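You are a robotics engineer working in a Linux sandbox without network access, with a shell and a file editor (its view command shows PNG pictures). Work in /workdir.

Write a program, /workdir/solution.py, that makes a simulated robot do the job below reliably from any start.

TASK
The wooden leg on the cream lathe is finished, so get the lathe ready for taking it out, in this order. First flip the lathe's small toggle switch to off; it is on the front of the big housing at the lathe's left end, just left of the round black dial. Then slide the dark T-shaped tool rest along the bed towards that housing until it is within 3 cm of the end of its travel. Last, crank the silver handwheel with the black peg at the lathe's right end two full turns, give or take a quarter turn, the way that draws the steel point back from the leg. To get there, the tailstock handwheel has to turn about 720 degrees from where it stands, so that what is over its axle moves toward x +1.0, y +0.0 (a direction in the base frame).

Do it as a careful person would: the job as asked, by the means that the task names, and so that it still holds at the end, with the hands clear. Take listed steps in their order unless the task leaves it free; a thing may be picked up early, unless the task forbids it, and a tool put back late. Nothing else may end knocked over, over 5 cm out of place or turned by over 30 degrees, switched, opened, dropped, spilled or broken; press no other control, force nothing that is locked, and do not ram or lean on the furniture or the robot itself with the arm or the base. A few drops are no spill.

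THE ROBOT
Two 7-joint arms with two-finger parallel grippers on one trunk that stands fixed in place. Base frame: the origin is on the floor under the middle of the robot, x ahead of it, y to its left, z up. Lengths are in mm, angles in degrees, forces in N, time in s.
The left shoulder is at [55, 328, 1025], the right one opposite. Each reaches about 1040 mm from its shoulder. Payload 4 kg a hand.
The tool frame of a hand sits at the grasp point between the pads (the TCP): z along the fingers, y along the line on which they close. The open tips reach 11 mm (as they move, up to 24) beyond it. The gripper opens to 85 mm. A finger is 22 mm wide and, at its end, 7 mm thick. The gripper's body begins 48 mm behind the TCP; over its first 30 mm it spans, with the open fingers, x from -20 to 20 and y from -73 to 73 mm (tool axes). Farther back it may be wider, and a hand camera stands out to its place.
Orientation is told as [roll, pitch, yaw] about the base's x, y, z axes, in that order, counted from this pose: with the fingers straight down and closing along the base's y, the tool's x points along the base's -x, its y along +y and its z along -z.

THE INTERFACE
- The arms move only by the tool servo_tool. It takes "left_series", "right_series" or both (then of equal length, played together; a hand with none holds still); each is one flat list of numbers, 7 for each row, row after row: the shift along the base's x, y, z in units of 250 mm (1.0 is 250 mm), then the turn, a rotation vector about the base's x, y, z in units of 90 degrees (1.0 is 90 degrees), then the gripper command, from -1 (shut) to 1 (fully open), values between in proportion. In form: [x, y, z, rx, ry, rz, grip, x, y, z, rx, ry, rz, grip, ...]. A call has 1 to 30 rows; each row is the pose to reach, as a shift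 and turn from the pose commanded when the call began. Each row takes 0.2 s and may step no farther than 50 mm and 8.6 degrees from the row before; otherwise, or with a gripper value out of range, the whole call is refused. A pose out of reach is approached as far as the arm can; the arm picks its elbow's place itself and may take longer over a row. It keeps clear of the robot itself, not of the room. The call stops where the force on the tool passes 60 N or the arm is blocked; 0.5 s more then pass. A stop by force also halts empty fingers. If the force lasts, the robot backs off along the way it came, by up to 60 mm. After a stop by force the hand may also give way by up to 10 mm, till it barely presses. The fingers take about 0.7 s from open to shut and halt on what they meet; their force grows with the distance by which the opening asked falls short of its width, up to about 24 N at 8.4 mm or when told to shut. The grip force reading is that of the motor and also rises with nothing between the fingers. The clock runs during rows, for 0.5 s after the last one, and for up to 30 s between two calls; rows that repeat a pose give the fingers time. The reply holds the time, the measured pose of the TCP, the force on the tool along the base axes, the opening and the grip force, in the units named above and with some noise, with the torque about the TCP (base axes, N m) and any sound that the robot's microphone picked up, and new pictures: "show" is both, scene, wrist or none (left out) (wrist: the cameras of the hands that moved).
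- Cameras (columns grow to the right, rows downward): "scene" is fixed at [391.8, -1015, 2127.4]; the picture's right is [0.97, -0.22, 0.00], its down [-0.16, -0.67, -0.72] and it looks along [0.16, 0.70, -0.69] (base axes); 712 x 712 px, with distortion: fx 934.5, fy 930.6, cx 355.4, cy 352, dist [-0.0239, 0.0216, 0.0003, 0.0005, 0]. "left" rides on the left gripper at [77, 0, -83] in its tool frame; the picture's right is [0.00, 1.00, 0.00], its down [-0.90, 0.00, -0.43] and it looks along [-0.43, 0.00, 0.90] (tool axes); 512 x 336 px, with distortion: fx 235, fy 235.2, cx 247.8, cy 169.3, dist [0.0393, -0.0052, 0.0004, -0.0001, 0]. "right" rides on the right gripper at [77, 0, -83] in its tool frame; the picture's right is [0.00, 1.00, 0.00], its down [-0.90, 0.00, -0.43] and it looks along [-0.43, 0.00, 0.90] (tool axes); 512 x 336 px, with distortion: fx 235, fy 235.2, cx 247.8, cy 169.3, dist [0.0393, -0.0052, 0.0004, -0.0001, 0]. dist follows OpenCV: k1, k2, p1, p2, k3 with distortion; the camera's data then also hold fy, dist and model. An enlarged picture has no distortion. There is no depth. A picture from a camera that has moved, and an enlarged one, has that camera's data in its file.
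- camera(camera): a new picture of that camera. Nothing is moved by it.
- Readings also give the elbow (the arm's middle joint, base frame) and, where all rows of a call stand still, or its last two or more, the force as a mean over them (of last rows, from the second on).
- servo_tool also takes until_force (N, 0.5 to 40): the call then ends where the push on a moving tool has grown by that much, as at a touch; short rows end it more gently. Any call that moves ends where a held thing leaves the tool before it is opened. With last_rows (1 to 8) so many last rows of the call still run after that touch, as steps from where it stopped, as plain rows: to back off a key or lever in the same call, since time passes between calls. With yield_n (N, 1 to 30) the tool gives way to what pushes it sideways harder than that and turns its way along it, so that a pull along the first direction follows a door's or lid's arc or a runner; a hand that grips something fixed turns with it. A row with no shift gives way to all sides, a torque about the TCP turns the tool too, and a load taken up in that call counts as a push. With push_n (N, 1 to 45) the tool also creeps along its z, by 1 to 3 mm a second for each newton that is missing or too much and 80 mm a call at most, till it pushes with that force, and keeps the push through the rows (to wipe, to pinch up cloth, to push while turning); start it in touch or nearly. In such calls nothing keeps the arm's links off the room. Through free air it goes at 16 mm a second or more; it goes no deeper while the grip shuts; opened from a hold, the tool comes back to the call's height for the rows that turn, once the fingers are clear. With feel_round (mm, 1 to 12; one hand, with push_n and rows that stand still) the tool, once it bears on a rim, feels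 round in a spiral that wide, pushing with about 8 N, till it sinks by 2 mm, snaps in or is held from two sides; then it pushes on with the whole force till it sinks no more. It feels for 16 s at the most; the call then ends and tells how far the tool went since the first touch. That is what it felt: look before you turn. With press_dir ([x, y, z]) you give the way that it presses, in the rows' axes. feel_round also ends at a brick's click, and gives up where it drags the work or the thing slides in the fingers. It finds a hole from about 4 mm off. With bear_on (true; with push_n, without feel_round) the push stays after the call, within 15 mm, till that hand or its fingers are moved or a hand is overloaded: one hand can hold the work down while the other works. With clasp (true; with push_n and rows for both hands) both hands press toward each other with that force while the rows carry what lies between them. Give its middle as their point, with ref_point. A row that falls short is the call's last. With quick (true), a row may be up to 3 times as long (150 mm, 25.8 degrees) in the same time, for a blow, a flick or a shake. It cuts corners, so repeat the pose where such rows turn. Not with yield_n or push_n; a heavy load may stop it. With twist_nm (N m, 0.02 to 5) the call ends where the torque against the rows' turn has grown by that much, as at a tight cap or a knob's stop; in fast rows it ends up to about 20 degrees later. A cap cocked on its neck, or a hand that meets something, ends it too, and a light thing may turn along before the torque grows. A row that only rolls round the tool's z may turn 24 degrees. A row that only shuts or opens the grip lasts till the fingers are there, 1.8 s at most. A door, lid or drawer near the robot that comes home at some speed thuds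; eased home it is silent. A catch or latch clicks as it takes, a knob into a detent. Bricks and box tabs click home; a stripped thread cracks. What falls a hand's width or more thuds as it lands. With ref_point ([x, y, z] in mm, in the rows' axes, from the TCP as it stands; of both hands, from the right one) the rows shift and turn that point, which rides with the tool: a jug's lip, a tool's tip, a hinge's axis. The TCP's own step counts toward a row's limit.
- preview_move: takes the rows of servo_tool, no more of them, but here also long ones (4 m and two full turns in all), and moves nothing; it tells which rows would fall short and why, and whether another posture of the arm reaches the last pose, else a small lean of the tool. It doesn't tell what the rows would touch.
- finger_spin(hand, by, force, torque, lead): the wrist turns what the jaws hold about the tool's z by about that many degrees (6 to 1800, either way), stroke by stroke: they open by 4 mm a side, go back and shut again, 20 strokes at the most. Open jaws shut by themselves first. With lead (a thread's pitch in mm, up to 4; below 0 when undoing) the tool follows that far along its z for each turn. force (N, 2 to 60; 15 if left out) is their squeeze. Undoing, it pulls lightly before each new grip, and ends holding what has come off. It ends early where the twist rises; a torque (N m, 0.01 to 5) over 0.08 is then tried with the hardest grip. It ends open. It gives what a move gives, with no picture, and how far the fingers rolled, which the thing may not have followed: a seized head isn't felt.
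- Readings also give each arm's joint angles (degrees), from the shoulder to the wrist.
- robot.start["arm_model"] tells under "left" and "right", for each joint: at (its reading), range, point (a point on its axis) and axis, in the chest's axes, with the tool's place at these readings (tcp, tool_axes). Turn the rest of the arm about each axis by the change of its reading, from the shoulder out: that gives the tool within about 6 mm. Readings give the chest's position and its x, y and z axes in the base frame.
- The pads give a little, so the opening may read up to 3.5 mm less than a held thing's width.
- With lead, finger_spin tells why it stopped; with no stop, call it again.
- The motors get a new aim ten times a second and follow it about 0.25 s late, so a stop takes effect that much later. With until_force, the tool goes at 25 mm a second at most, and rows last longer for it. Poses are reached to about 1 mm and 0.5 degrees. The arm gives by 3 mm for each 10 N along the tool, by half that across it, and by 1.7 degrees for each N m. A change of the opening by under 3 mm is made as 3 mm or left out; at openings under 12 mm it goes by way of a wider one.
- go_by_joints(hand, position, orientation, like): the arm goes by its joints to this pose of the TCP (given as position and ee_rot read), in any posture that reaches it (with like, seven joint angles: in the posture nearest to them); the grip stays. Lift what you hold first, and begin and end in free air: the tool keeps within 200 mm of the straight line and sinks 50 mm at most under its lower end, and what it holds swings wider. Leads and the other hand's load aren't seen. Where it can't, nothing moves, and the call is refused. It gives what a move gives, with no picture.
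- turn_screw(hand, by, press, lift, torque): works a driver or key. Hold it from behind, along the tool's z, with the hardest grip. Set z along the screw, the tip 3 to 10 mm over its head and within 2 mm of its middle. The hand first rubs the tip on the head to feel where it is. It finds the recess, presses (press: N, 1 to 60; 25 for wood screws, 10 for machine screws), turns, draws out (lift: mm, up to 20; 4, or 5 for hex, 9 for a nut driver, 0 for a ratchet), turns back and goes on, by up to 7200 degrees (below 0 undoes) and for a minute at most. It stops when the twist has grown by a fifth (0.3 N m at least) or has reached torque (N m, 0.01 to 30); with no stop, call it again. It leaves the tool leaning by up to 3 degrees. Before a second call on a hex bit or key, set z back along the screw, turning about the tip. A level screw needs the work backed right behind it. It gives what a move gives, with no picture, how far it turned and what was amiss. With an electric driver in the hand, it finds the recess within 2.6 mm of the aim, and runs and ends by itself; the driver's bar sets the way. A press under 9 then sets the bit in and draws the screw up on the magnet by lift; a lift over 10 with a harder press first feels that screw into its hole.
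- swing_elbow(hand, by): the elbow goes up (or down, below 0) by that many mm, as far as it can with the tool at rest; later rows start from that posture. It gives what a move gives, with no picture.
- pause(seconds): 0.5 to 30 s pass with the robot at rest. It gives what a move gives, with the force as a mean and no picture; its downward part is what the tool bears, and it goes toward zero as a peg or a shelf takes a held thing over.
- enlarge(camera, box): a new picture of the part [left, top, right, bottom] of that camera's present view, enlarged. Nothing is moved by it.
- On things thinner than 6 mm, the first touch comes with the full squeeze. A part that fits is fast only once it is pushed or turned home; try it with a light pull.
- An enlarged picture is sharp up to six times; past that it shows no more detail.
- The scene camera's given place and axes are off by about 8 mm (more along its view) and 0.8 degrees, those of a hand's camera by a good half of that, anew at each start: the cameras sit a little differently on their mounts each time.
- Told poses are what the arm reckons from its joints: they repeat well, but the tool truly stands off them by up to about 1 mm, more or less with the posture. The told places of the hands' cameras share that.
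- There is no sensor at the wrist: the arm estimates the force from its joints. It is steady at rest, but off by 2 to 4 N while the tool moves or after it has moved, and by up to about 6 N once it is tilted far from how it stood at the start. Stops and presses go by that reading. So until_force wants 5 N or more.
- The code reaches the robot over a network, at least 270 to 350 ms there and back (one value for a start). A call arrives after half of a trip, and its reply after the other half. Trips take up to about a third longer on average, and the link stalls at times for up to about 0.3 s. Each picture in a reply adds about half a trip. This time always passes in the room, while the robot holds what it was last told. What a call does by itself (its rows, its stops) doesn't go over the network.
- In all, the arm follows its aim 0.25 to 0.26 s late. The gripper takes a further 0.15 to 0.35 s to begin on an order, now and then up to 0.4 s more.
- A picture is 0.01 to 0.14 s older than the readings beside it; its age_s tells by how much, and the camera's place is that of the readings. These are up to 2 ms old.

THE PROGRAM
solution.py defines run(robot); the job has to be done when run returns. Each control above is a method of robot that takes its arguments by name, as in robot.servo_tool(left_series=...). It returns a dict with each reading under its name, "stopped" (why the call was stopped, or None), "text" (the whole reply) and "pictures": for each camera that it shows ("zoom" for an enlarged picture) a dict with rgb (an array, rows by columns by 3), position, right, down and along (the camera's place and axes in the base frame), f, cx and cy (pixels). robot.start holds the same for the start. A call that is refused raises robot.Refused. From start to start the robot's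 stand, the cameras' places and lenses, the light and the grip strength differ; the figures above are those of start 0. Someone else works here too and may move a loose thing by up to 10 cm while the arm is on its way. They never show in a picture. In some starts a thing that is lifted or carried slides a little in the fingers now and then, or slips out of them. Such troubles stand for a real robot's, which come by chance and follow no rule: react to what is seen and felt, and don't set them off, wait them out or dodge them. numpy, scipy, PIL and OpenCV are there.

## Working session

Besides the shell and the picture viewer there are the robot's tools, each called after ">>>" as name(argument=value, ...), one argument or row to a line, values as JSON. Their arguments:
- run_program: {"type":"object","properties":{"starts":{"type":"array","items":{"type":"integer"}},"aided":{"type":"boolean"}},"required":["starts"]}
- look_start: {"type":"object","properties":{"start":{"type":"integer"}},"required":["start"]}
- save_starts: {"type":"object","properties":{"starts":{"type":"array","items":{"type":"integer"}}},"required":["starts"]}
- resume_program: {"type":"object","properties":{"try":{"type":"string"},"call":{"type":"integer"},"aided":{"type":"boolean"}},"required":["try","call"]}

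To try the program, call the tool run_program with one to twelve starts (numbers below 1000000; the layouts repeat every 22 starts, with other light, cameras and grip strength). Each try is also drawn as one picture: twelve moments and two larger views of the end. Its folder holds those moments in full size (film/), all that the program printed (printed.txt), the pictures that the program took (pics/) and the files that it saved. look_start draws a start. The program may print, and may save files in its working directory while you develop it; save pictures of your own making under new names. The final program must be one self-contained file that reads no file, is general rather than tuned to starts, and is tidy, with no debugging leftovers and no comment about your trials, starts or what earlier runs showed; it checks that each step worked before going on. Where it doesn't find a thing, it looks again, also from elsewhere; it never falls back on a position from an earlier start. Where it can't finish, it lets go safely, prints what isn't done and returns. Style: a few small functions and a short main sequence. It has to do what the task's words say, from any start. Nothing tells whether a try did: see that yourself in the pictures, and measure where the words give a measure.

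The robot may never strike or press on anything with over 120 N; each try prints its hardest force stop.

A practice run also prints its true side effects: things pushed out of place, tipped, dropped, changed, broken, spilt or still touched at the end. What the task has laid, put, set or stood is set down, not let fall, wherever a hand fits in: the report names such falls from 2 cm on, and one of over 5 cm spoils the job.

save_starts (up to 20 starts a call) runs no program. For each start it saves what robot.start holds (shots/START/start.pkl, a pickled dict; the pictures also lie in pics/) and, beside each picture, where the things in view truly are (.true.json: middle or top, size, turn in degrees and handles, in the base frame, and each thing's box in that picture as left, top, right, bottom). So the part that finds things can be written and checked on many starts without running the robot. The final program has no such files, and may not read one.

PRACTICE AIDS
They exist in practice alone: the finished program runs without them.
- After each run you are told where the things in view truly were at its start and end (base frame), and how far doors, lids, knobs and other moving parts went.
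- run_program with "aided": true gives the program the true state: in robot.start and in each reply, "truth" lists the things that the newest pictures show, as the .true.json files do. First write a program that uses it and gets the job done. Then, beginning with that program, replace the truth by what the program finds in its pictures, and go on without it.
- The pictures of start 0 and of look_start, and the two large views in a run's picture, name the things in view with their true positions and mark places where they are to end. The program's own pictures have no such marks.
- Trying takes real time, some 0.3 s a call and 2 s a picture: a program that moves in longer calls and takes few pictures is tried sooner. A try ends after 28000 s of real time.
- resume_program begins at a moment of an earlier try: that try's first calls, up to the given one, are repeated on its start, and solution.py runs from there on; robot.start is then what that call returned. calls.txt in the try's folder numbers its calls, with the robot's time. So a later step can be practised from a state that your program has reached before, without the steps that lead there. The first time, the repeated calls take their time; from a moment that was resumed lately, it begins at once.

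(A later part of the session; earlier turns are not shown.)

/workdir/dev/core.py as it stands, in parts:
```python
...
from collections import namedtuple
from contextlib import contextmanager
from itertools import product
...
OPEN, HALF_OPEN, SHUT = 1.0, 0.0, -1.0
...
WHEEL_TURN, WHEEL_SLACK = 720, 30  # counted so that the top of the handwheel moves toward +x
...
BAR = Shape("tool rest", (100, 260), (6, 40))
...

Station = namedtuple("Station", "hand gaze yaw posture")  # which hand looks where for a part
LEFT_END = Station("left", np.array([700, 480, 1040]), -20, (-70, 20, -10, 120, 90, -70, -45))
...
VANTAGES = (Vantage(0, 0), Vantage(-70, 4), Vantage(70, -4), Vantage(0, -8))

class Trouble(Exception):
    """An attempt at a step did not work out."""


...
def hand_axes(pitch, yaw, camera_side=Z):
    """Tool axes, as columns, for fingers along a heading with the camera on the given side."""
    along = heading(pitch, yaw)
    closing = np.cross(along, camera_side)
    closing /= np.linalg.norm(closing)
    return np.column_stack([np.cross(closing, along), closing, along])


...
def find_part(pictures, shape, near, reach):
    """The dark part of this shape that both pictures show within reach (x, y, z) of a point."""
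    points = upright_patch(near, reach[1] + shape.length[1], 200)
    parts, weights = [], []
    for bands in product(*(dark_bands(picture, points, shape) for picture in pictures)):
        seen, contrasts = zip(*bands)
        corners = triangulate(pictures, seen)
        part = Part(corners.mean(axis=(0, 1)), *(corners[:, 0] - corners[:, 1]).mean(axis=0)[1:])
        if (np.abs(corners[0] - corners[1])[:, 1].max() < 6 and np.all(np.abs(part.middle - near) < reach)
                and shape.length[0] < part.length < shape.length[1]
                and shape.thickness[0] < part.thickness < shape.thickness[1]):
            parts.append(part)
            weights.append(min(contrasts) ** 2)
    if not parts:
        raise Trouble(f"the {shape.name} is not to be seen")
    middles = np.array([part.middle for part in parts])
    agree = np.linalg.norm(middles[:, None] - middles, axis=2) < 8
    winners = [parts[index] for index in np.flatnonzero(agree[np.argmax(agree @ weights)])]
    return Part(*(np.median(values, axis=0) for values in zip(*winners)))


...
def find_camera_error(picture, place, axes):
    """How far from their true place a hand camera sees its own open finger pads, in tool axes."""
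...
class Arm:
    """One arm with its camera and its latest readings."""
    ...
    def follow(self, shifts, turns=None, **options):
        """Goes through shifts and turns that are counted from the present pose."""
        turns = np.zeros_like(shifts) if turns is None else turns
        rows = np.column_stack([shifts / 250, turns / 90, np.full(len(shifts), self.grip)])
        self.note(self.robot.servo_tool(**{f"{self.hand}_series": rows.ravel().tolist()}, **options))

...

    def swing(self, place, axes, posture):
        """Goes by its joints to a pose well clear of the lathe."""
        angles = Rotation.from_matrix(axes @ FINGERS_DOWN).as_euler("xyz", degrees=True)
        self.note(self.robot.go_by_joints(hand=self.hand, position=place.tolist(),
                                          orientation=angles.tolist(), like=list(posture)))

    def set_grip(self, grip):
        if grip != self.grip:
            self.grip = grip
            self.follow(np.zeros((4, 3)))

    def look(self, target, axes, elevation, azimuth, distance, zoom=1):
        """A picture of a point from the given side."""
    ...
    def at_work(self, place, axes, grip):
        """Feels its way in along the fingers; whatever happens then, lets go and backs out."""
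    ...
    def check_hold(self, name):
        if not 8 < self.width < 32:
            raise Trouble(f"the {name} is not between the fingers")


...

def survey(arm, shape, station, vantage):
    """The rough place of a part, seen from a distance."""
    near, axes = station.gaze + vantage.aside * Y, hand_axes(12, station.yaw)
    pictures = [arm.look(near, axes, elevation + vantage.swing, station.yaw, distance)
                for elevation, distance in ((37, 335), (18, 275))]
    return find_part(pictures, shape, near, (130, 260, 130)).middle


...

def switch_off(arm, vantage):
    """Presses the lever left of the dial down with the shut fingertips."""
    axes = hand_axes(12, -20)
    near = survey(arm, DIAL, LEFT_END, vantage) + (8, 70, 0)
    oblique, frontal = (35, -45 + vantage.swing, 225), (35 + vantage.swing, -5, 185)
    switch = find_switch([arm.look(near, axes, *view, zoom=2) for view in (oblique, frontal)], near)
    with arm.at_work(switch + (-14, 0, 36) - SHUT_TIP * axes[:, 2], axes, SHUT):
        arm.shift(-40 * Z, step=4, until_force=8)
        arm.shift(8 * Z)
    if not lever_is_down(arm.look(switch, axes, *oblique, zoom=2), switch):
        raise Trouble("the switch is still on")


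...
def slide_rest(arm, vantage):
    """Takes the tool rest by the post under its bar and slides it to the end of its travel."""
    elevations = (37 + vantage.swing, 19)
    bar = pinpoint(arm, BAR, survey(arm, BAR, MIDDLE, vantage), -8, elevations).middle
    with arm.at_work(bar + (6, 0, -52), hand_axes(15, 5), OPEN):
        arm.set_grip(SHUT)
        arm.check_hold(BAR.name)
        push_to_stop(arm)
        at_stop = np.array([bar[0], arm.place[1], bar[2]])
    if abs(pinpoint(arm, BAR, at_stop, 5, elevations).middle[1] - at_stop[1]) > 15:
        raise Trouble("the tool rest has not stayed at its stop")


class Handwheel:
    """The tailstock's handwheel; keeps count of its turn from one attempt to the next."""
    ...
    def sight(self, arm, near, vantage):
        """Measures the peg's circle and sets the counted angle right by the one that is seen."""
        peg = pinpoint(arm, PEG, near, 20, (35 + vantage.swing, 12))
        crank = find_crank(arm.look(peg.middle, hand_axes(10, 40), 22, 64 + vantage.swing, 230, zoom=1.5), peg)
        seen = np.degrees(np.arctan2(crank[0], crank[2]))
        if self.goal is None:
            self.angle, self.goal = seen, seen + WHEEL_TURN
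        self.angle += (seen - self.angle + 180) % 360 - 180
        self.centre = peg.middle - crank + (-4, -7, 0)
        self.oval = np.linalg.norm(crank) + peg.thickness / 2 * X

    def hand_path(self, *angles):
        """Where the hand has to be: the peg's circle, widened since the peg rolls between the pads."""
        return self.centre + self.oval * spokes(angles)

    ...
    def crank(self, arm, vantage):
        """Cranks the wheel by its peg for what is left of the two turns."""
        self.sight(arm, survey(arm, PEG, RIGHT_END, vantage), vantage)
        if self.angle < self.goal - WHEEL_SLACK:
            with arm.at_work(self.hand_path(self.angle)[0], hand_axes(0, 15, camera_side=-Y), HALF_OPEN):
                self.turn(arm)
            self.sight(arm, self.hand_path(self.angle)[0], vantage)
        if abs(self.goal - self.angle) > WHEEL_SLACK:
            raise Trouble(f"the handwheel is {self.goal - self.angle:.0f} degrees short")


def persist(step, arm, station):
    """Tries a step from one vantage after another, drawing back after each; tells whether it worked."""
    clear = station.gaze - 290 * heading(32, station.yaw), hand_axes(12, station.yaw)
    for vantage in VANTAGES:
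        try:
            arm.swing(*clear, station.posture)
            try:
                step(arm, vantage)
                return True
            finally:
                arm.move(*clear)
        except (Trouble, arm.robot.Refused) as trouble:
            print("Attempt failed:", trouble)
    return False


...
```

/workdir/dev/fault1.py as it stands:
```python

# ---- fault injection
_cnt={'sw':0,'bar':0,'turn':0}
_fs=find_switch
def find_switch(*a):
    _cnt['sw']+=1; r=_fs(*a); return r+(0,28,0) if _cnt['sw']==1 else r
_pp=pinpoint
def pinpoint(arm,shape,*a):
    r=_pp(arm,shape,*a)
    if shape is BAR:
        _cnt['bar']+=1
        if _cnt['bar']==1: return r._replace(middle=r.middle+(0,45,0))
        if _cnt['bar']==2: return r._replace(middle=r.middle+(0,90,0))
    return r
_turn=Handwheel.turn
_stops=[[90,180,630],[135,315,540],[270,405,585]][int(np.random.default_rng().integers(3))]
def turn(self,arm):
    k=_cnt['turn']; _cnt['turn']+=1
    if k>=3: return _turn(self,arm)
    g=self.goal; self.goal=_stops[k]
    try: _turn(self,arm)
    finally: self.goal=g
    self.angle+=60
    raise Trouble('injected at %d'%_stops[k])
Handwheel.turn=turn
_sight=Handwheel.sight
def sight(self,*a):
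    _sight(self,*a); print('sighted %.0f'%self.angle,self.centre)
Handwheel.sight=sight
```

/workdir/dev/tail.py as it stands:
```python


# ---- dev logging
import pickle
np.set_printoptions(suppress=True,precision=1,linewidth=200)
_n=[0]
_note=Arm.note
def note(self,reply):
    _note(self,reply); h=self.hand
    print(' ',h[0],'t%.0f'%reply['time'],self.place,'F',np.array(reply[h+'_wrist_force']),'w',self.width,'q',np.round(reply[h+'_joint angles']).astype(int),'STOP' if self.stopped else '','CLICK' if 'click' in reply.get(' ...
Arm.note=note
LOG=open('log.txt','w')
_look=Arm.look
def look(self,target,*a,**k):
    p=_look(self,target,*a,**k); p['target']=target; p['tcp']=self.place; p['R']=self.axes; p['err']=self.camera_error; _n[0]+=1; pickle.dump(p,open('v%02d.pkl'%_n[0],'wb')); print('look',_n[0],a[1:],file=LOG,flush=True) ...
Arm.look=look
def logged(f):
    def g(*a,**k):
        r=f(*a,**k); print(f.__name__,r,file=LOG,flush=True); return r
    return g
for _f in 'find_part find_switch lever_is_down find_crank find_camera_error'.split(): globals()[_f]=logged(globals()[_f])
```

```bash
cd /workdir/dev; python3 - <<'E'
s=open('core.py').read()
a=s.index('Station = namedtuple'); b=s.index('class Trouble')
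s=s[:a]+'''Station = namedtuple("Station", "hand stops yaw posture")  # which hand searches where along the bed
LEFT_END = Station("left", (480, 400, 600), -20, (-70, 20, -10, 120, 90, -70, -45))
MIDDLE = Station("right", (0, 200, -90), 0, (70, 12, 0, 115, -90, -70, 55))
RIGHT_END = Station("right", (-480, -400, -600), 20, (-70, 20, -10, 120, 90, -70, -45))
GAZE = np.array([700.0, 0.0, 1040.0])  # how far ahead and how high the search looks
SWINGS = (0, 4, -4, -7)  # each new attempt at a step views things from another angle


'''+s[b:]
s=s.replace("(100, 260), (6, 40))","(100, 260), (6, 24))")
s=s.replace("from contextlib import contextmanager","from contextlib import contextmanager, suppress")
s=s.replace('''    if not parts:
        raise Trouble(f"the {shape.name} is not to be seen")
    middles = np.array([part.middle for part in parts])
    agree = np.linalg.norm(middles[:, None] - middles, axis=2) < 8
    winners = [parts[index] for index in np.flatnonzero(agree[np.argmax(agree @ weights)])]
''','''    middles = np.reshape([part.middle for part in parts], (-1, 3))
    agree = np.linalg.norm(middles[:, None] - middles, axis=2) < 8
    votes = agree @ np.array(weights)
    if votes.max(initial=0) < 0.5:
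        raise Trouble(f"the {shape.name} is not to be seen")
    winners = [parts[index] for index in np.flatnonzero(agree[votes.argmax()])]
''')
a=s.index('def survey('); b=s.index('def switch_off(')
s=s[:a]+'''def survey(arm, shape, station, swing):
    """The rough place of a part, searched for from a distance at one stop after another."""
    for stop in station.stops:
        near = GAZE + stop * Y
        pictures = [arm.look(near, hand_axes(12, station.yaw), elevation + swing, station.yaw, distance)
                    for elevation, distance in ((37, 335), (18, 275))]
        with suppress(Trouble):
            return find_part(pictures, shape, near, (130, 260, 130)).middle
    raise Trouble(f"the {shape.name} is nowhere to be seen")


def pinpoint(arm, shape, near, swing, yaw, azimuth=0):
    """A part as it is seen from close by, from two heights."""
    pictures = [arm.look(near, hand_axes(15, yaw), elevation + swing, azimuth, 205, zoom=1.5)
                for elevation in (35, 16)]
    return find_part(pictures, shape, near, (40, 120, 40))


'''+s[b:]
s=s.replace("vantage.swing","swing")
s=s.replace('''    elevations = (37 + swing, 19)
    bar = pinpoint(arm, BAR, survey(arm, BAR, MIDDLE, vantage), -8, elevations).middle
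''','''    bar = pinpoint(arm, BAR, survey(arm, BAR, MIDDLE, swing), swing, yaw=-8).middle
''').replace("pinpoint(arm, BAR, at_stop, 5, elevations)","pinpoint(arm, BAR, at_stop, swing, yaw=5)")
s=s.replace("pinpoint(arm, PEG, near, 20, (35 + swing, 12))","pinpoint(arm, PEG, near, swing, yaw=18, azimuth=-6)  # edge-on, as the wheel's face mirrors the peg")
s=s.replace("self.centre = peg.middle - crank + (-4, -7, 0)","self.centre = peg.middle - crank")
s=s.replace('''            with arm.at_work(self.hand_path(self.angle)[0], hand_axes(0, 15, camera_side=-Y), HALF_OPEN):''','''            hold = self.hand_path(self.angle)[0] + (-3, -7, 0)
            with arm.at_work(hold, hand_axes(0, 15, camera_side=-Y), HALF_OPEN):''')
s=s.replace("clear = station.gaze - 290","clear = GAZE + station.stops[0] * Y - 290")
s=s.replace("for vantage in VANTAGES","for swing in SWINGS").replace("Tries a step from one vantage after another","Tries a step from one angle after another").replace("vantage","swing")
s=s.replace("def swing(self, place","def travel(self, place").replace("arm.swing(*clear","arm.travel(*clear")
open('core.py','w').write(s)
E
cat > fault2.py <<'E'

# ---- wheel sighting at many angles
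def wheel_now(robot):
    r=robot.camera(camera='right'); t=r.get('truth'); t=t['things'] if isinstance(t,dict) else t
    return [(-x['now'],x['pivot']) for x in t if x['name']=='tailstock handwheel']
def run(robot):
    global WHEEL_TURN
    arm=Arm(robot,'right'); w=Handwheel(); WHEEL_TURN=60+float(np.random.default_rng().integers(45))
    _s=Handwheel.sight
    def sight(self,*a):
        _s(self,*a); t=wheel_now(robot); print('(%.0f: %+.0f %s)'%(t[0][0],self.angle-t[0][0],(self.centre-t[0][1]).round().astype(int)) if t else '?',end=' ')
    Handwheel.sight=sight
    for k in range(8):
        persist(w.crank,arm,RIGHT_END); w.goal+=70
E
cat core.py tail.py fault2.py > ../solution.py; grep -n "swing" core.py
```

```text
270:def survey(arm, shape, station, swing):
274:        pictures = [arm.look(near, hand_axes(12, station.yaw), elevation + swing, station.yaw, distance)
281:def pinpoint(arm, shape, near, swing, yaw, azimuth=0):
283:    pictures = [arm.look(near, hand_axes(15, yaw), elevation + swing, azimuth, 205, zoom=1.5)
288:def switch_off(arm, swing):
291:    near = survey(arm, DIAL, LEFT_END, swing) + (8, 70, 0)
292:    oblique, frontal = (35, -45 + swing, 225), (35 + swing, -5, 185)
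312:def slide_rest(arm, swing):
314:    bar = pinpoint(arm, BAR, survey(arm, BAR, MIDDLE, swing), swing, yaw=-8).middle
320:    if abs(pinpoint(arm, BAR, at_stop, swing, yaw=5).middle[1] - at_stop[1]) > 15:
330:    def sight(self, arm, near, swing):
332:        peg = pinpoint(arm, PEG, near, swing, yaw=18, azimuth=-6)  # edge-on, as the wheel's face mirrors the peg
333:        crank = find_crank(arm.look(peg.middle, hand_axes(10, 40), 22, 64 + swing, 230, zoom=1.5), peg)
362:    def crank(self, arm, swing):
364:        self.sight(arm, survey(arm, PEG, RIGHT_END, swing), swing)
369:            self.sight(arm, self.hand_path(self.angle)[0], swing)
377:    for swing in SWINGS:
381:                step(arm, swing)
```

>>> run_program(
  starts=[12,13,14],
  aided=true,
)

```text
start 12: the program ran to its end; ended at 466 s after 289 calls; force stops 0; side effects: none; picture: runs/014_start12/film.png
truly, at the start (base frame, mm): lathe switch middle [643.0, 460.0, 1009.0], turned to 50.0 degrees (shut 0.0, open 50.0); tool rest middle [702.0, -100.0, 950.0], slid to 0.0 (shut 0.0, open 300.0); tailstock handwheel middle [750.0, -454.0, 1052.0], turned to -0.0 degrees (shut -1080.0, open 60.0); lathe speed dial middle [654.0, 390.0, 1000.0], turned to 0.0 degrees (shut 0.0, open 180.0); tailstock centre middle [750.0, -305.0, 1050.0], slid to -0.0 (shut -9.0, open 0.0)
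truly, at the end (base frame, mm): lathe switch middle [643.0, 460.0, 1009.0], turned to 50.0 degrees (shut 0.0, open 50.0); tool rest middle [702.0, -100.0, 950.0], slid to 0.0 (shut 0.0, open 300.0); tailstock handwheel middle [749.0, -454.0, 1048.0], turned to -570.0 degrees (shut -1080.0, open 60.0); lathe speed dial middle [654.0, 390.0, 1000.0], turned to 0.0 degrees (shut 0.0, open 180.0); abrasive block middle [570.0, -620.0, 815.0], turned 0.0 degrees; tailstock centre middle [750.0, -309.0, 1050.0], slid to -4.8 (shut -9.0, open 0.0); wax stick middle [570.0, -730.0, 813.0], turned 0.0 degrees
truly, parts that move: lathe switch turns from 0 (shut) to 50 (open) degrees: 50 at the start, 50 to 50 on the way, 50 at the end; tool rest slides from 0 (shut) to 300 (open) mm: 0 at the start, 0 to 0 on the way, 0 at the end; tailstock handwheel turns from -1080 (shut) to 60 (open) degrees: -0 at the start, -570 to -0 on the way, -570 at the end; lathe speed dial turns from 0 (shut) to 180 (open) degrees: 0 at the start, 0 to 0 on the way, 0 at the end; tailstock centre slides from -9 (shut) to 0 (open) mm: -0 at the start, -4.8 to -0 on the way, -4.8 at the end
(0: +0 [ -1 -36   1]) (79: -4 [ -1 -35  -1]) (79: -1 [ -1 -36   1]) (146: +2 [  0 -35   0]) (146: +4 [  0 -35   1]) (220: -1 [ -2 -36   1]) (220: -0 [ -1 -37   1]) (295: -3 [  0 -36   1]) (295: -3 [  1 -36   2]) (379: -0 [  0 -36   1]) (379: -2 [ -1 -37   1]) (426: -4 [ -1 -35  -1]) (426: -1 [ -1 -36   0]) (497: +0 [  0 -35   0]) (497: +4 [  0 -36   1]) (570: +0 [  0 -36   2])

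start 13: the program ran to its end; ended at 492 s after 290 calls; force stops 0; side effects: none; picture: runs/014_start13/film.png
truly, at the start (base frame, mm): lathe switch middle [643.0, 560.0, 1009.0], turned to 50.0 degrees (shut 0.0, open 50.0); tool rest middle [702.0, 0.0, 950.0], slid to 0.0 (shut 0.0, open 300.0); tailstock handwheel middle [750.0, -354.0, 1052.0], turned to -0.0 degrees (shut -1080.0, open 60.0); tailstock centre middle [750.0, -205.0, 1050.0], slid to -0.0 (shut -9.0, open 0.0); abrasive block middle [570.0, -520.0, 815.0], turned 0.0 degrees; lathe speed dial middle [654.0, 490.0, 1000.0], turned to 0.0 degrees (shut 0.0, open 180.0)
truly, at the end (base frame, mm): lathe switch middle [643.0, 560.0, 1009.0], turned to 50.0 degrees (shut 0.0, open 50.0); tool rest middle [702.0, 0.0, 950.0], slid to 0.0 (shut 0.0, open 300.0); tailstock handwheel middle [749.0, -354.0, 1048.0], turned to -557.6 degrees (shut -1080.0, open 60.0); abrasive block middle [570.0, -520.0, 815.0], turned 0.0 degrees; wax stick middle [570.0, -630.0, 813.0], turned 0.0 degrees; lathe speed dial middle [654.0, 490.0, 1000.0], turned to 0.0 degrees (shut 0.0, open 180.0)
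truly, parts that move: lathe switch turns from 0 (shut) to 50 (open) degrees: 50 at the start, 50 to 50 on the way, 50 at the end; tool rest slides from 0 (shut) to 300 (open) mm: 0 at the start, 0 to 0 on the way, 0 at the end; tailstock handwheel turns from -1080 (shut) to 60 (open) degrees: -0 at the start, -557.6 to -0 on the way, -557.6 at the end; tailstock centre slides from -9 (shut) to 0 (open) mm: -0 at the start, -4.6 to -0 on the way, -4.6 at the end; lathe speed dial turns from 0 (shut) to 180 (open) degrees: 0 at the start, 0 to 0 on the way, 0 at the end
(0: -1 [  0 -35   2]) (69: +1 [  0 -34   1]) (69: +3 [  0 -35   3]) (135: +7 [  2 -34   2]) (135: +8 [  1 -35   3]) (209: +2 [  1 -35   3]) (209: +1 [  1 -35   3]) (291: -5 [  2 -34   2]) (291: -5 [  2 -34   3]) (364: -3 [  0 -34   2]) (364: -4 [  0 -35   2]) (412: +0 [  1 -34   2]) (412: +2 [  0 -35   3]) (485: +5 [  2 -34   2]) (485: +7 [  1 -35   3]) (558: +4 [  0 -34   2])

start 14: the program ran to its end; ended at 470 s after 291 calls; force stops 0; side effects: none; picture: runs/014_start14/film.png
truly, at the start (base frame, mm): lathe switch middle [643.0, 510.0, 1009.0], turned to 50.0 degrees (shut 0.0, open 50.0); tool rest middle [702.0, -50.0, 950.0], slid to 0.0 (shut 0.0, open 300.0); tailstock handwheel middle [750.0, -404.0, 1052.0], turned to -0.0 degrees (shut -1080.0, open 60.0); lathe speed dial middle [654.0, 440.0, 1000.0], turned to 0.0 degrees (shut 0.0, open 180.0); tailstock centre middle [750.0, -255.0, 1050.0], slid to -0.0 (shut -9.0, open 0.0); abrasive block middle [570.0, -570.0, 815.0], turned 0.0 degrees
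truly, at the end (base frame, mm): lathe switch middle [643.0, 510.0, 1009.0], turned to 50.0 degrees (shut 0.0, open 50.0); tool rest middle [702.0, -50.0, 950.0], slid to 0.0 (shut 0.0, open 300.0); tailstock handwheel middle [750.0, -404.0, 1048.0], turned to -546.2 degrees (shut -1080.0, open 60.0); lathe speed dial middle [654.0, 440.0, 1000.0], turned to 0.0 degrees (shut 0.0, open 180.0); abrasive block middle [570.0, -570.0, 815.0], turned 0.0 degrees; wax stick middle [570.0, -680.0, 813.0], turned 0.0 degrees; tailstock centre middle [750.0, -259.0, 1050.0], slid to -4.6 (shut -9.0, open 0.0)
truly, parts that move: lathe switch turns from 0 (shut) to 50 (open) degrees: 50 at the start, 50 to 50 on the way, 50 at the end; tool rest slides from 0 (shut) to 300 (open) mm: 0 at the start, 0 to 0 on the way, 0 at the end; tailstock handwheel turns from -1080 (shut) to 60 (open) degrees: -0 at the start, -546.2 to -0 on the way, -546.2 at the end; lathe speed dial turns from 0 (shut) to 180 (open) degrees: 0 at the start, 0 to 0 on the way, 0 at the end; tailstock centre slides from -9 (shut) to 0 (open) mm: -0 at the start, -4.6 to -0 on the way, -4.6 at the end; lathe blast gate slides from 0 (shut) to 80 (open) mm: 0 at the start, 0 to 0 on the way, 0 at the end
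(0: +0 [ -2 -36   1]) (57: +2 [ -1 -35   0]) (57: +3 [ -2 -36   0]) (129: +1 [  0 -34  -1]) (129: +2 [  0 -35  -1]) (197: +0 [ -1 -35   0]) (197: -0 [ -1 -35   1]) (273: -4 [  0 -35   1]) (273: -4 [  1 -35   1]) (346: -2 [ -2 -35   0]) (346: -1 [ -2 -35   0]) (406: +1 [ -2 -35   0]) (406: +5 [ -2 -36   1]) (480: +2 [  0 -34  -1]) (480: +6 [  0 -35   2]) (546: +3 [  0 -35   1])
```

```bash
cd /workdir/dev; cat core.py; awk 'length>120' core.py; python3 -m pyflakes core.py 2>&1 | head
```

```text
"""Gets the lathe ready for unloading: switch off, tool rest to the housing, handwheel two turns back.

Millimetres, degrees and newtons in the base frame. The lathe's bed runs along y and its front faces
the robot. Every part is found afresh with the hand cameras.
"""
from collections import namedtuple
from contextlib import contextmanager, suppress
from itertools import product

import cv2
import numpy as np
from scipy.spatial.transform import Rotation

X, Y, Z = np.eye(3)
FINGERS_DOWN = np.diag([-1.0, 1.0, -1.0])
OPEN, HALF_OPEN, SHUT = 1.0, 0.0, -1.0
SHUT_TIP = 23  # how far the shut fingertips reach beyond the TCP
WHEEL_TURN, WHEEL_SLACK = 720, 30  # counted so that the top of the handwheel moves toward +x

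Shape = namedtuple("Shape", "name length thickness")  # ranges along the bed and across it
DIAL = Shape("round black dial", (22, 50), (22, 56))
BAR = Shape("tool rest", (100, 260), (6, 24))
PEG = Shape("black peg", (35, 85), (9, 26))
Part = namedtuple("Part", "middle length thickness")

Station = namedtuple("Station", "hand stops yaw posture")  # which hand searches where along the bed
LEFT_END = Station("left", (480, 400, 600), -20, (-70, 20, -10, 120, 90, -70, -45))
MIDDLE = Station("right", (0, 200, -90), 0, (70, 12, 0, 115, -90, -70, 55))
RIGHT_END = Station("right", (-480, -400, -600), 20, (-70, 20, -10, 120, 90, -70, -45))
GAZE = np.array([700.0, 0.0, 1040.0])  # how far ahead and how high the search looks
SWINGS = (0, 4, -4, -7)  # each new attempt at a step views things from another angle


class Trouble(Exception):
    """An attempt at a step did not work out."""


# ---------------------------------------------------------------- geometry

def heading(pitch, yaw):
    """The unit vector that points ahead, lowered by pitch and turned left by yaw."""
    return Rotation.from_euler("yz", [pitch, yaw], degrees=True).apply(X)


def hand_axes(pitch, yaw, camera_side=Z):
    """Tool axes, as columns, for fingers along a heading with the camera on the given side."""
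    along = heading(pitch, yaw)
    closing = np.cross(along, camera_side)
    closing /= np.linalg.norm(closing)
    return np.column_stack([np.cross(closing, along), closing, along])


def spokes(angles):
    """Unit vectors in the handwheel's plane, counted from straight up toward +x."""
    angles = np.radians(angles)[:, None]
    return np.sin(angles) * X + np.cos(angles) * Z


def upright_patch(middle, half_width, half_height):
    """A millimetre grid of points on an upright plane along the bed, as the robot faces it."""
    down, right = np.mgrid[-half_height:half_height, -half_width:half_width]
    return middle - right[..., None] * Y - down[..., None] * Z


# ---------------------------------------------------------------- seeing

def project(picture, points):
    """Pixel columns and rows of points."""
    rays = points - picture["position"]
    depth = np.maximum(rays @ picture["along"], 1.0)
    u, v = rays @ picture["right"] / depth, rays @ picture["down"] / depth
    k1, k2 = picture.get("dist", (0.0, 0.0))[:2]
    r2 = np.minimum(u * u + v * v, 3.0)
    scale = picture["f"] * (1 + k1 * r2 + k2 * r2 * r2)
    return np.float32(picture["cx"] + scale * u), np.float32(picture["cy"] + scale * v)


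def sample(picture, points):
    """The picture's colours at a grid of points; black where it doesn't show them."""
    return cv2.remap(np.float32(picture["rgb"]), *project(picture, points), cv2.INTER_LINEAR)


def dark_bands(picture, points, shape):
    """Dark, colourless regions that lie along the bed, each as two opposite corners and a contrast."""
    colours = cv2.GaussianBlur(sample(picture, points), (0, 0), 0.8)
    red, blue = colours[..., 0], colours[..., 2]
    shade = red + 1.5 * np.maximum(red - blue, 0)
    stroke = np.ones((3, shape.length[0] * 6 // 10 | 1))
    for level in np.median(picture["rgb"][..., 0]) * np.geomspace(0.15, 1.5, 18):
        mask = cv2.morphologyEx(np.uint8(shade < level), cv2.MORPH_CLOSE, np.ones((3, 3)))
        mask = cv2.morphologyEx(mask, cv2.MORPH_OPEN, stroke)
        for left, top, width, height, area in cv2.connectedComponentsWithStats(mask, connectivity=4)[2][1:]:
            if min(left, top) < 5 or area < 0.6 * width * height or width > 2 * shape.length[1]:
                continue
            inner = shade[top:top + height, left:left + width]
            outer = shade[top - 5:top + height + 5, left - 5:left + width + 5]
            inside, around = np.median(inner), (outer.sum() - inner.sum()) / (outer.size - inner.size)
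            yield points[[top, top + height - 1], [left, left + width - 1]], (around - inside) / (around + inside)


def triangulate(pictures, seen):
    """Slides the points seen in each of two pictures along their lines of sight until their middles meet."""
    eyes = np.array([picture["position"] for picture in pictures])
    rays = np.array(seen) - eyes[:, None]
    first, second = rays.mean(axis=1)
    scales = np.linalg.lstsq(np.column_stack([first, -second]), eyes[1] - eyes[0], rcond=None)[0]
    return eyes[:, None] + rays * scales[:, None, None]


def find_part(pictures, shape, near, reach):
    """The dark part of this shape that both pictures show within reach (x, y, z) of a point."""
    points = upright_patch(near, reach[1] + shape.length[1], 200)
    parts, weights = [], []
    for bands in product(*(dark_bands(picture, points, shape) for picture in pictures)):
        seen, contrasts = zip(*bands)
        corners = triangulate(pictures, seen)
        part = Part(corners.mean(axis=(0, 1)), *(corners[:, 0] - corners[:, 1]).mean(axis=0)[1:])
        if (np.abs(corners[0] - corners[1])[:, 1].max() < 6 and np.all(np.abs(part.middle - near) < reach)
                and shape.length[0] < part.length < shape.length[1]
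                and shape.thickness[0] < part.thickness < shape.thickness[1]):
            parts.append(part)
            weights.append(min(contrasts) ** 2)
    middles = np.reshape([part.middle for part in parts], (-1, 3))
    agree = np.linalg.norm(middles[:, None] - middles, axis=2) < 8
    votes = agree @ np.array(weights)
    if votes.max(initial=0) < 0.5:
        raise Trouble(f"the {shape.name} is not to be seen")
    winners = [parts[index] for index in np.flatnonzero(agree[votes.argmax()])]
    return Part(*(np.median(values, axis=0) for values in zip(*winners)))


def fit_outline(picture, outlines, across, guess, spans, step):
    """The parameters within spans of a guess whose outline lies best on edges; coarse search, then fine."""
    def edge_strength(batch):
        points = outlines(batch[:, None])
        change = sample(picture, points + across) - sample(picture, points - across)
        return np.sqrt(np.linalg.norm(change, axis=2)).mean(axis=1)

    for _ in range(2):
        trials = guess + np.array(list(product(*(np.arange(-span, span + 1e-6, step) for span in spans))))
        guess = trials[np.concatenate([edge_strength(batch) for batch in np.array_split(trials, 20)]).argmax()]
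        spans, step = np.minimum(spans, step), step / 4
    return guess


def find_camera_error(picture, place, axes):
    """How far from their true place a hand camera sees its own open finger pads, in tool axes."""
    edges = [((11, 43.5, -25), (11, 43.5, 6), Y), ((11, 49.5, -25), (11, 49.5, 6), Y),
             ((11, 44, -26.5), (11, 49, -26.5), Z), ((11, 44, 7.5), (11, 48, 7.5), Z),
             ((-6, 42.5, 11), (6, 42.5, 11), 2 * Z), ((-11, 42.5, -22), (-11, 42.5, 4), 2 * X)]
    pad = np.concatenate([np.linspace(start, end, 8) for start, end, _ in edges])
    pads = np.vstack([pad, pad * (1, -1, 1)])
    across = np.repeat([step for _, _, step in edges * 2], 8, axis=0)
    return fit_outline(picture, lambda shifts: place + (pads + shifts) @ axes.T, across @ axes.T,
                       np.zeros(3), (14, 14, 22), 1.25)


def find_switch(pictures, near):
    """The middle of the switch, from the outlines of its plate and of the ON and OFF labels on it."""
    side = np.linspace(-0.9, 0.9, 10)[:, None]
    square = np.vstack([side * Y + Z, side * Y - Z, side * Z + Y, side * Z - Y])
    label = square * (0, 15, 5.6)
    outline = np.vstack([square * (0, 17.5, 30.5), label + 23 * Z, label - 23 * Z])
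    across = 0.8 * np.repeat([Z, Z, Y, Y] * 3, len(side), axis=0)
    first, second = (fit_outline(picture, lambda middles: middles + outline, across, near, (21, 30, 24), 1.5)
                     for picture in pictures)
    if np.linalg.norm(first - second) > 10:
        raise Trouble("the switch is not to be seen")
    return (first + second) / 2


def lever_is_down(picture, switch):
    """Whether the lever's tip shows against the plain housing at OFF (below) rather than at ON (above)."""
    up, down = (sample(picture, upright_patch(switch - 30 * X + rise * Z, 6, 5)).std(axis=(0, 1)).mean()
                for rise in (13, -13))
    return down > up


def find_crank(picture, peg):
    """The vector from the handwheel's axle to its peg, from the outline of the disc that bears the peg."""
    root = peg.middle + Y * peg.length / 2
    rim = spokes(np.arange(0, 360, 5))
    fit = fit_outline(picture, lambda fits: root - fits[..., :3] + fits[..., 3:] * rim, 1.5 * rim,
                      np.array([0, 0, 0, 48]), (46, 0, 46, 14), 2.0)
    crank, radius = fit[:3], fit[3]
    if not 0.5 * radius < np.linalg.norm(crank) < radius:
        raise Trouble("the handwheel is not to be seen")
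    return crank


# ---------------------------------------------------------------- moving

class Arm:
    """One arm with its camera and its latest readings."""

    def __init__(self, robot, hand):
        self.robot, self.hand, self.grip = robot, hand, OPEN
        self.note(robot.start)
        picture = robot.start["pictures"][hand]
        self.camera = (picture["position"] - self.place) @ self.axes
        self.camera_error = find_camera_error(picture, self.place, self.axes)

    def note(self, reply):
        self.place = np.array(reply[f"{self.hand}_position"], float)
        self.axes = Rotation.from_euler("xyz", reply[f"{self.hand}_ee_rot"], degrees=True).as_matrix() @ FINGERS_DOWN
        self.width = reply[f"{self.hand}_width"]
        self.force = np.linalg.norm(reply[f"{self.hand}_wrist_force"])
        self.stopped = bool(reply.get("stopped"))

    def follow(self, shifts, turns=None, **options):
        """Goes through shifts and turns that are counted from the present pose."""
        turns = np.zeros_like(shifts) if turns is None else turns
        rows = np.column_stack([shifts / 250, turns / 90, np.full(len(shifts), self.grip)])
        self.note(self.robot.servo_tool(**{f"{self.hand}_series": rows.ravel().tolist()}, **options))

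    def shift(self, by, turn=(0, 0, 0), step=35, **options):
        count = int(max(np.linalg.norm(by) / step, np.linalg.norm(turn) / 8)) + 1
        shares = np.linspace(0, 1, count + 1)[1:, None]
        self.follow(shares * by, shares * turn, **options)

    def move(self, place, axes, **options):
        """Goes straight to a pose that has to be free."""
        self.shift(place - self.place, Rotation.from_matrix(axes @ self.axes.T).as_rotvec(degrees=True), **options)
        if self.stopped or np.linalg.norm(place - self.place) > 6:
            raise Trouble(f"the {self.hand} hand can't get to {place.round()}")

    def travel(self, place, axes, posture):
        """Goes by its joints to a pose well clear of the lathe."""
        angles = Rotation.from_matrix(axes @ FINGERS_DOWN).as_euler("xyz", degrees=True)
        self.note(self.robot.go_by_joints(hand=self.hand, position=place.tolist(),
                                          orientation=angles.tolist(), like=list(posture)))

    def set_grip(self, grip):
        if grip != self.grip:
            self.grip = grip
            self.follow(np.zeros((4, 3)))

    def look(self, target, axes, elevation, azimuth, distance, zoom=1):
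        """A picture of a point from the given side."""
        self.move(target - distance * heading(elevation, azimuth) - axes @ self.camera, axes)
        picture = self.robot.camera(camera=self.hand)["pictures"][self.hand]
        if zoom > 1:
            size = np.array(picture["rgb"].shape[1::-1])
            corner = np.clip(project(picture, target) - size / zoom / 2, 0, size - size / zoom)
            box = np.concatenate([corner, corner + size / zoom]).astype(int).tolist()
            picture = self.robot.enlarge(camera=self.hand, box=box)["pictures"]["zoom"]
        return dict(picture, position=picture["position"] - self.axes @ self.camera_error)

    @contextmanager
    def at_work(self, place, axes, grip):
        """Feels its way in along the fingers; whatever happens then, lets go and backs out."""
        back = -90 * axes[:, 2]
        self.move(place + back, axes)
        self.set_grip(grip)
        try:
            self.move(place, axes, step=5, until_force=12)
            yield
        finally:
            self.set_grip(grip)
            self.shift(back, step=15)
            self.set_grip(OPEN)

    def check_hold(self, name):
        if not 8 < self.width < 32:
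            raise Trouble(f"the {name} is not between the fingers")


# ---------------------------------------------------------------- the job

def survey(arm, shape, station, swing):
    """The rough place of a part, searched for from a distance at one stop after another."""
    for stop in station.stops:
        near = GAZE + stop * Y
        pictures = [arm.look(near, hand_axes(12, station.yaw), elevation + swing, station.yaw, distance)
                    for elevation, distance in ((37, 335), (18, 275))]
        with suppress(Trouble):
            return find_part(pictures, shape, near, (130, 260, 130)).middle
    raise Trouble(f"the {shape.name} is nowhere to be seen")


def pinpoint(arm, shape, near, swing, yaw, azimuth=0):
    """A part as it is seen from close by, from two heights."""
    pictures = [arm.look(near, hand_axes(15, yaw), elevation + swing, azimuth, 205, zoom=1.5)
                for elevation in (35, 16)]
    return find_part(pictures, shape, near, (40, 120, 40))


def switch_off(arm, swing):
    """Presses the lever left of the dial down with the shut fingertips."""
    axes = hand_axes(12, -20)
    near = survey(arm, DIAL, LEFT_END, swing) + (8, 70, 0)
    oblique, frontal = (35, -45 + swing, 225), (35 + swing, -5, 185)
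    switch = find_switch([arm.look(near, axes, *view, zoom=2) for view in (oblique, frontal)], near)
    with arm.at_work(switch + (-14, 0, 36) - SHUT_TIP * axes[:, 2], axes, SHUT):
        arm.shift(-40 * Z, step=4, until_force=8)
        arm.shift(8 * Z)
    if not lever_is_down(arm.look(switch, axes, *oblique, zoom=2), switch):
        raise Trouble("the switch is still on")


def push_to_stop(arm):
    """Pushes the held tool rest toward the housing until a fresh push takes it no farther."""
    for _ in range(8):
        before = arm.place[1]
        arm.shift(140 * Y, step=5, until_force=22)
        arm.check_hold(BAR.name)
        if arm.stopped and arm.place[1] - before < 10:
            return
    raise Trouble("the tool rest meets no stop")


def slide_rest(arm, swing):
    """Takes the tool rest by the post under its bar and slides it to the end of its travel."""
    bar = pinpoint(arm, BAR, survey(arm, BAR, MIDDLE, swing), swing, yaw=-8).middle
    with arm.at_work(bar + (6, 0, -52), hand_axes(15, 5), OPEN):
        arm.set_grip(SHUT)
        arm.check_hold(BAR.name)
        push_to_stop(arm)
        at_stop = np.array([bar[0], arm.place[1], bar[2]])
    if abs(pinpoint(arm, BAR, at_stop, swing, yaw=5).middle[1] - at_stop[1]) > 15:
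        raise Trouble("the tool rest has not stayed at its stop")


class Handwheel:
    """The tailstock's handwheel; keeps count of its turn from one attempt to the next."""

    def __init__(self):
        self.angle = self.goal = self.centre = self.oval = None

    def sight(self, arm, near, swing):
        """Measures the peg's circle and sets the counted angle right by the one that is seen."""
        peg = pinpoint(arm, PEG, near, swing, yaw=18, azimuth=-6)  # edge-on, as the wheel's face mirrors the peg
        crank = find_crank(arm.look(peg.middle, hand_axes(10, 40), 22, 64 + swing, 230, zoom=1.5), peg)
        seen = np.degrees(np.arctan2(crank[0], crank[2]))
        if self.goal is None:
            self.angle, self.goal = seen, seen + WHEEL_TURN
        self.angle += (seen - self.angle + 180) % 360 - 180
        self.centre = peg.middle - crank
        self.oval = np.linalg.norm(crank) + peg.thickness / 2 * X

    def hand_path(self, *angles):
        """Where the hand has to be: the peg's circle, widened since the peg rolls between the pads."""
        return self.centre + self.oval * spokes(angles)

    def turn(self, arm):
        """Squeezes the peg over the top and under the bottom; up and down it is led loosely, so as not to bind."""
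        arm.set_grip(SHUT)
        arm.check_hold(PEG.name)
        loose = (arm.width + 6) / 42.5 - 1
        while self.angle < self.goal:
            quarter = (self.angle + 45) // 90
            end = min(90 * quarter + 45, self.goal)
            arm.set_grip(loose if quarter % 2 else SHUT)
            arm.check_hold(PEG.name)
            path = self.hand_path(*np.linspace(self.angle, end, 11))
            arm.follow(path[1:] - path[0])
            self.angle = end
            arm.check_hold(PEG.name)
            if arm.stopped or arm.force > 25:
                raise Trouble("the handwheel resists")

    def crank(self, arm, swing):
        """Cranks the wheel by its peg for what is left of the two turns."""
        self.sight(arm, survey(arm, PEG, RIGHT_END, swing), swing)
        if self.angle < self.goal - WHEEL_SLACK:
            hold = self.hand_path(self.angle)[0] + (-3, -7, 0)
            with arm.at_work(hold, hand_axes(0, 15, camera_side=-Y), HALF_OPEN):
                self.turn(arm)
            self.sight(arm, self.hand_path(self.angle)[0], swing)
        if abs(self.goal - self.angle) > WHEEL_SLACK:
            raise Trouble(f"the handwheel is {self.goal - self.angle:.0f} degrees short")


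def persist(step, arm, station):
    """Tries a step from one angle after another, drawing back after each; tells whether it worked."""
    clear = GAZE + station.stops[0] * Y - 290 * heading(32, station.yaw), hand_axes(12, station.yaw)
    for swing in SWINGS:
        try:
            arm.travel(*clear, station.posture)
            try:
                step(arm, swing)
                return True
            finally:
                arm.move(*clear)
        except (Trouble, arm.robot.Refused) as trouble:
            print("Attempt failed:", trouble)
    return False


def run(robot):
    arms = {hand: Arm(robot, hand) for hand in ("left", "right")}
    steps = [("switch the lathe off", switch_off, LEFT_END),
             ("slide the tool rest to the housing", slide_rest, MIDDLE),
             ("crank the handwheel two turns back", Handwheel().crank, RIGHT_END)]
    for index, (name, step, station) in enumerate(steps):
        if not persist(step, arms[station.hand], station):
            print("Not done:", "; ".join(left for left, _, _ in steps[index:]))
            return
        print("Done:", name)
python3.13: No module named pyflakes
```

```bash
cd /workdir/dev; python3 - <<'E'
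s=open('core.py').read()
def rep(a,b,n=1):
    global s
    assert s.count(a)>=1,a
    s=s.replace(a,b)
rep('''OPEN, HALF_OPEN, SHUT = 1.0, 0.0, -1.0
SHUT_TIP = 23  # how far the shut fingertips reach beyond the TCP
WHEEL_TURN, WHEEL_SLACK = 720, 30  # counted so that the top of the handwheel moves toward +x
''','''OPEN, HALF_OPEN, SHUT = 85, 42, 0  # openings of the gripper
SHUT_TIP = 23  # how far the shut fingertips reach beyond the TCP

BESIDE_DIAL = (8, 70, 0)  # where to look for the switch, from the dial
OVER_LEVER = (-14, 0, 36)  # where the fingertips start their press, from the middle of the switch
ON_POST = (6, 0, -52)  # where the tool rest is held, from the middle of its bar
ON_PEG = (-4, -7, 0)  # where the peg is held, from its middle: well clear of the wheel's face
WHEEL_TURN, WHEEL_SLACK = 720, 30  # counted so that the top of the handwheel moves toward +x
''')
rep("swing) + (8, 70, 0)","swing) + BESIDE_DIAL")
rep("switch + (-14, 0, 36)","switch + OVER_LEVER")
rep("bar + (6, 0, -52)","bar + ON_POST")
rep("[0] + (-3, -7, 0)","[0] + ON_PEG")
rep('''        self.robot, self.hand, self.grip = robot, hand, OPEN
        self.note(robot.start)
        picture = robot.start["pictures"][hand]
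        self.camera = (picture["position"] - self.place) @ self.axes
        self.camera_error = find_camera_error(picture, self.place, self.axes)

    def note(self, reply):
''','''        self.robot, self.hand, self.opening = robot, hand, OPEN
        self.camera = self.camera_error = None
        self.note(robot.start)

    def note(self, reply):
        """Takes over the readings of a reply."""
''')
rep("np.full(len(shifts), self.grip)","np.full(len(shifts), 2 * self.opening / OPEN - 1)")
rep('''step=35, **options):
''','''step=35, **options):
        """Shifts and turns the hand evenly, in rows no longer than step."""
''')
rep('''    def set_grip(self, grip):
        if grip != self.grip:
            self.grip = grip
            self.follow(np.zeros((4, 3)))
''','''    def set_opening(self, opening):
        """Works the fingers with the arm at rest."""
        if opening != self.opening:
            self.opening = opening
            self.follow(np.zeros((4, 3)))

    def snapshot(self):
        return self.robot.camera(camera=self.hand)["pictures"][self.hand]

    def calibrate(self):
        """Learns where the camera sits on the hand and how far that is off; the fingers have to be open."""
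        picture = self.snapshot()
        self.camera = (picture["position"] - self.place) @ self.axes
        self.camera_error = find_camera_error(picture, self.place, self.axes)
''')
rep('''        picture = self.robot.camera(camera=self.hand)["pictures"][self.hand]
        if zoom''','''        picture = self.snapshot()
        if zoom''')
rep("set_grip(grip)","set_opening(opening)"); rep("set_grip","set_opening"); rep("place, axes, grip):","place, axes, opening):")
rep("loose = (arm.width + 6) / 42.5 - 1","loose = arm.width + 6")
rep('''            arm.travel(*clear, station.posture)
''','''            arm.travel(*clear, station.posture)
            arm.calibrate()
''')
rep('''    def check_hold(self, name):
        if not 8 < self.width < 32:
            raise Trouble(f"the {name} is not''','''    def check_hold(self, shape):
        if not 8 < self.width < 32:
            raise Trouble(f"the {shape.name} is not''')
rep("check_hold(BAR.name)","check_hold(BAR)"); rep("check_hold(PEG.name)","check_hold(PEG)")
rep('''"; ".join(left for left, _, _ in steps[index:])''','''"; ".join(undone for undone, _, _ in steps[index:])''')
rep('''        peg = pinpoint(arm, PEG, near, swing, yaw=18, azimuth=-6)  # edge-on, as the wheel's face mirrors the peg
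''','''        peg = pinpoint(arm, PEG, near, swing, yaw=18, azimuth=-6)  # edge-on to the wheel's mirroring face
''')
open('core.py','w').write(s)
E
awk 'length>120' core.py; python3 -c "import core"; cat core.py tail.py fault1.py > ../solution.py; wc -l core.py
```

```text
415 core.py
```

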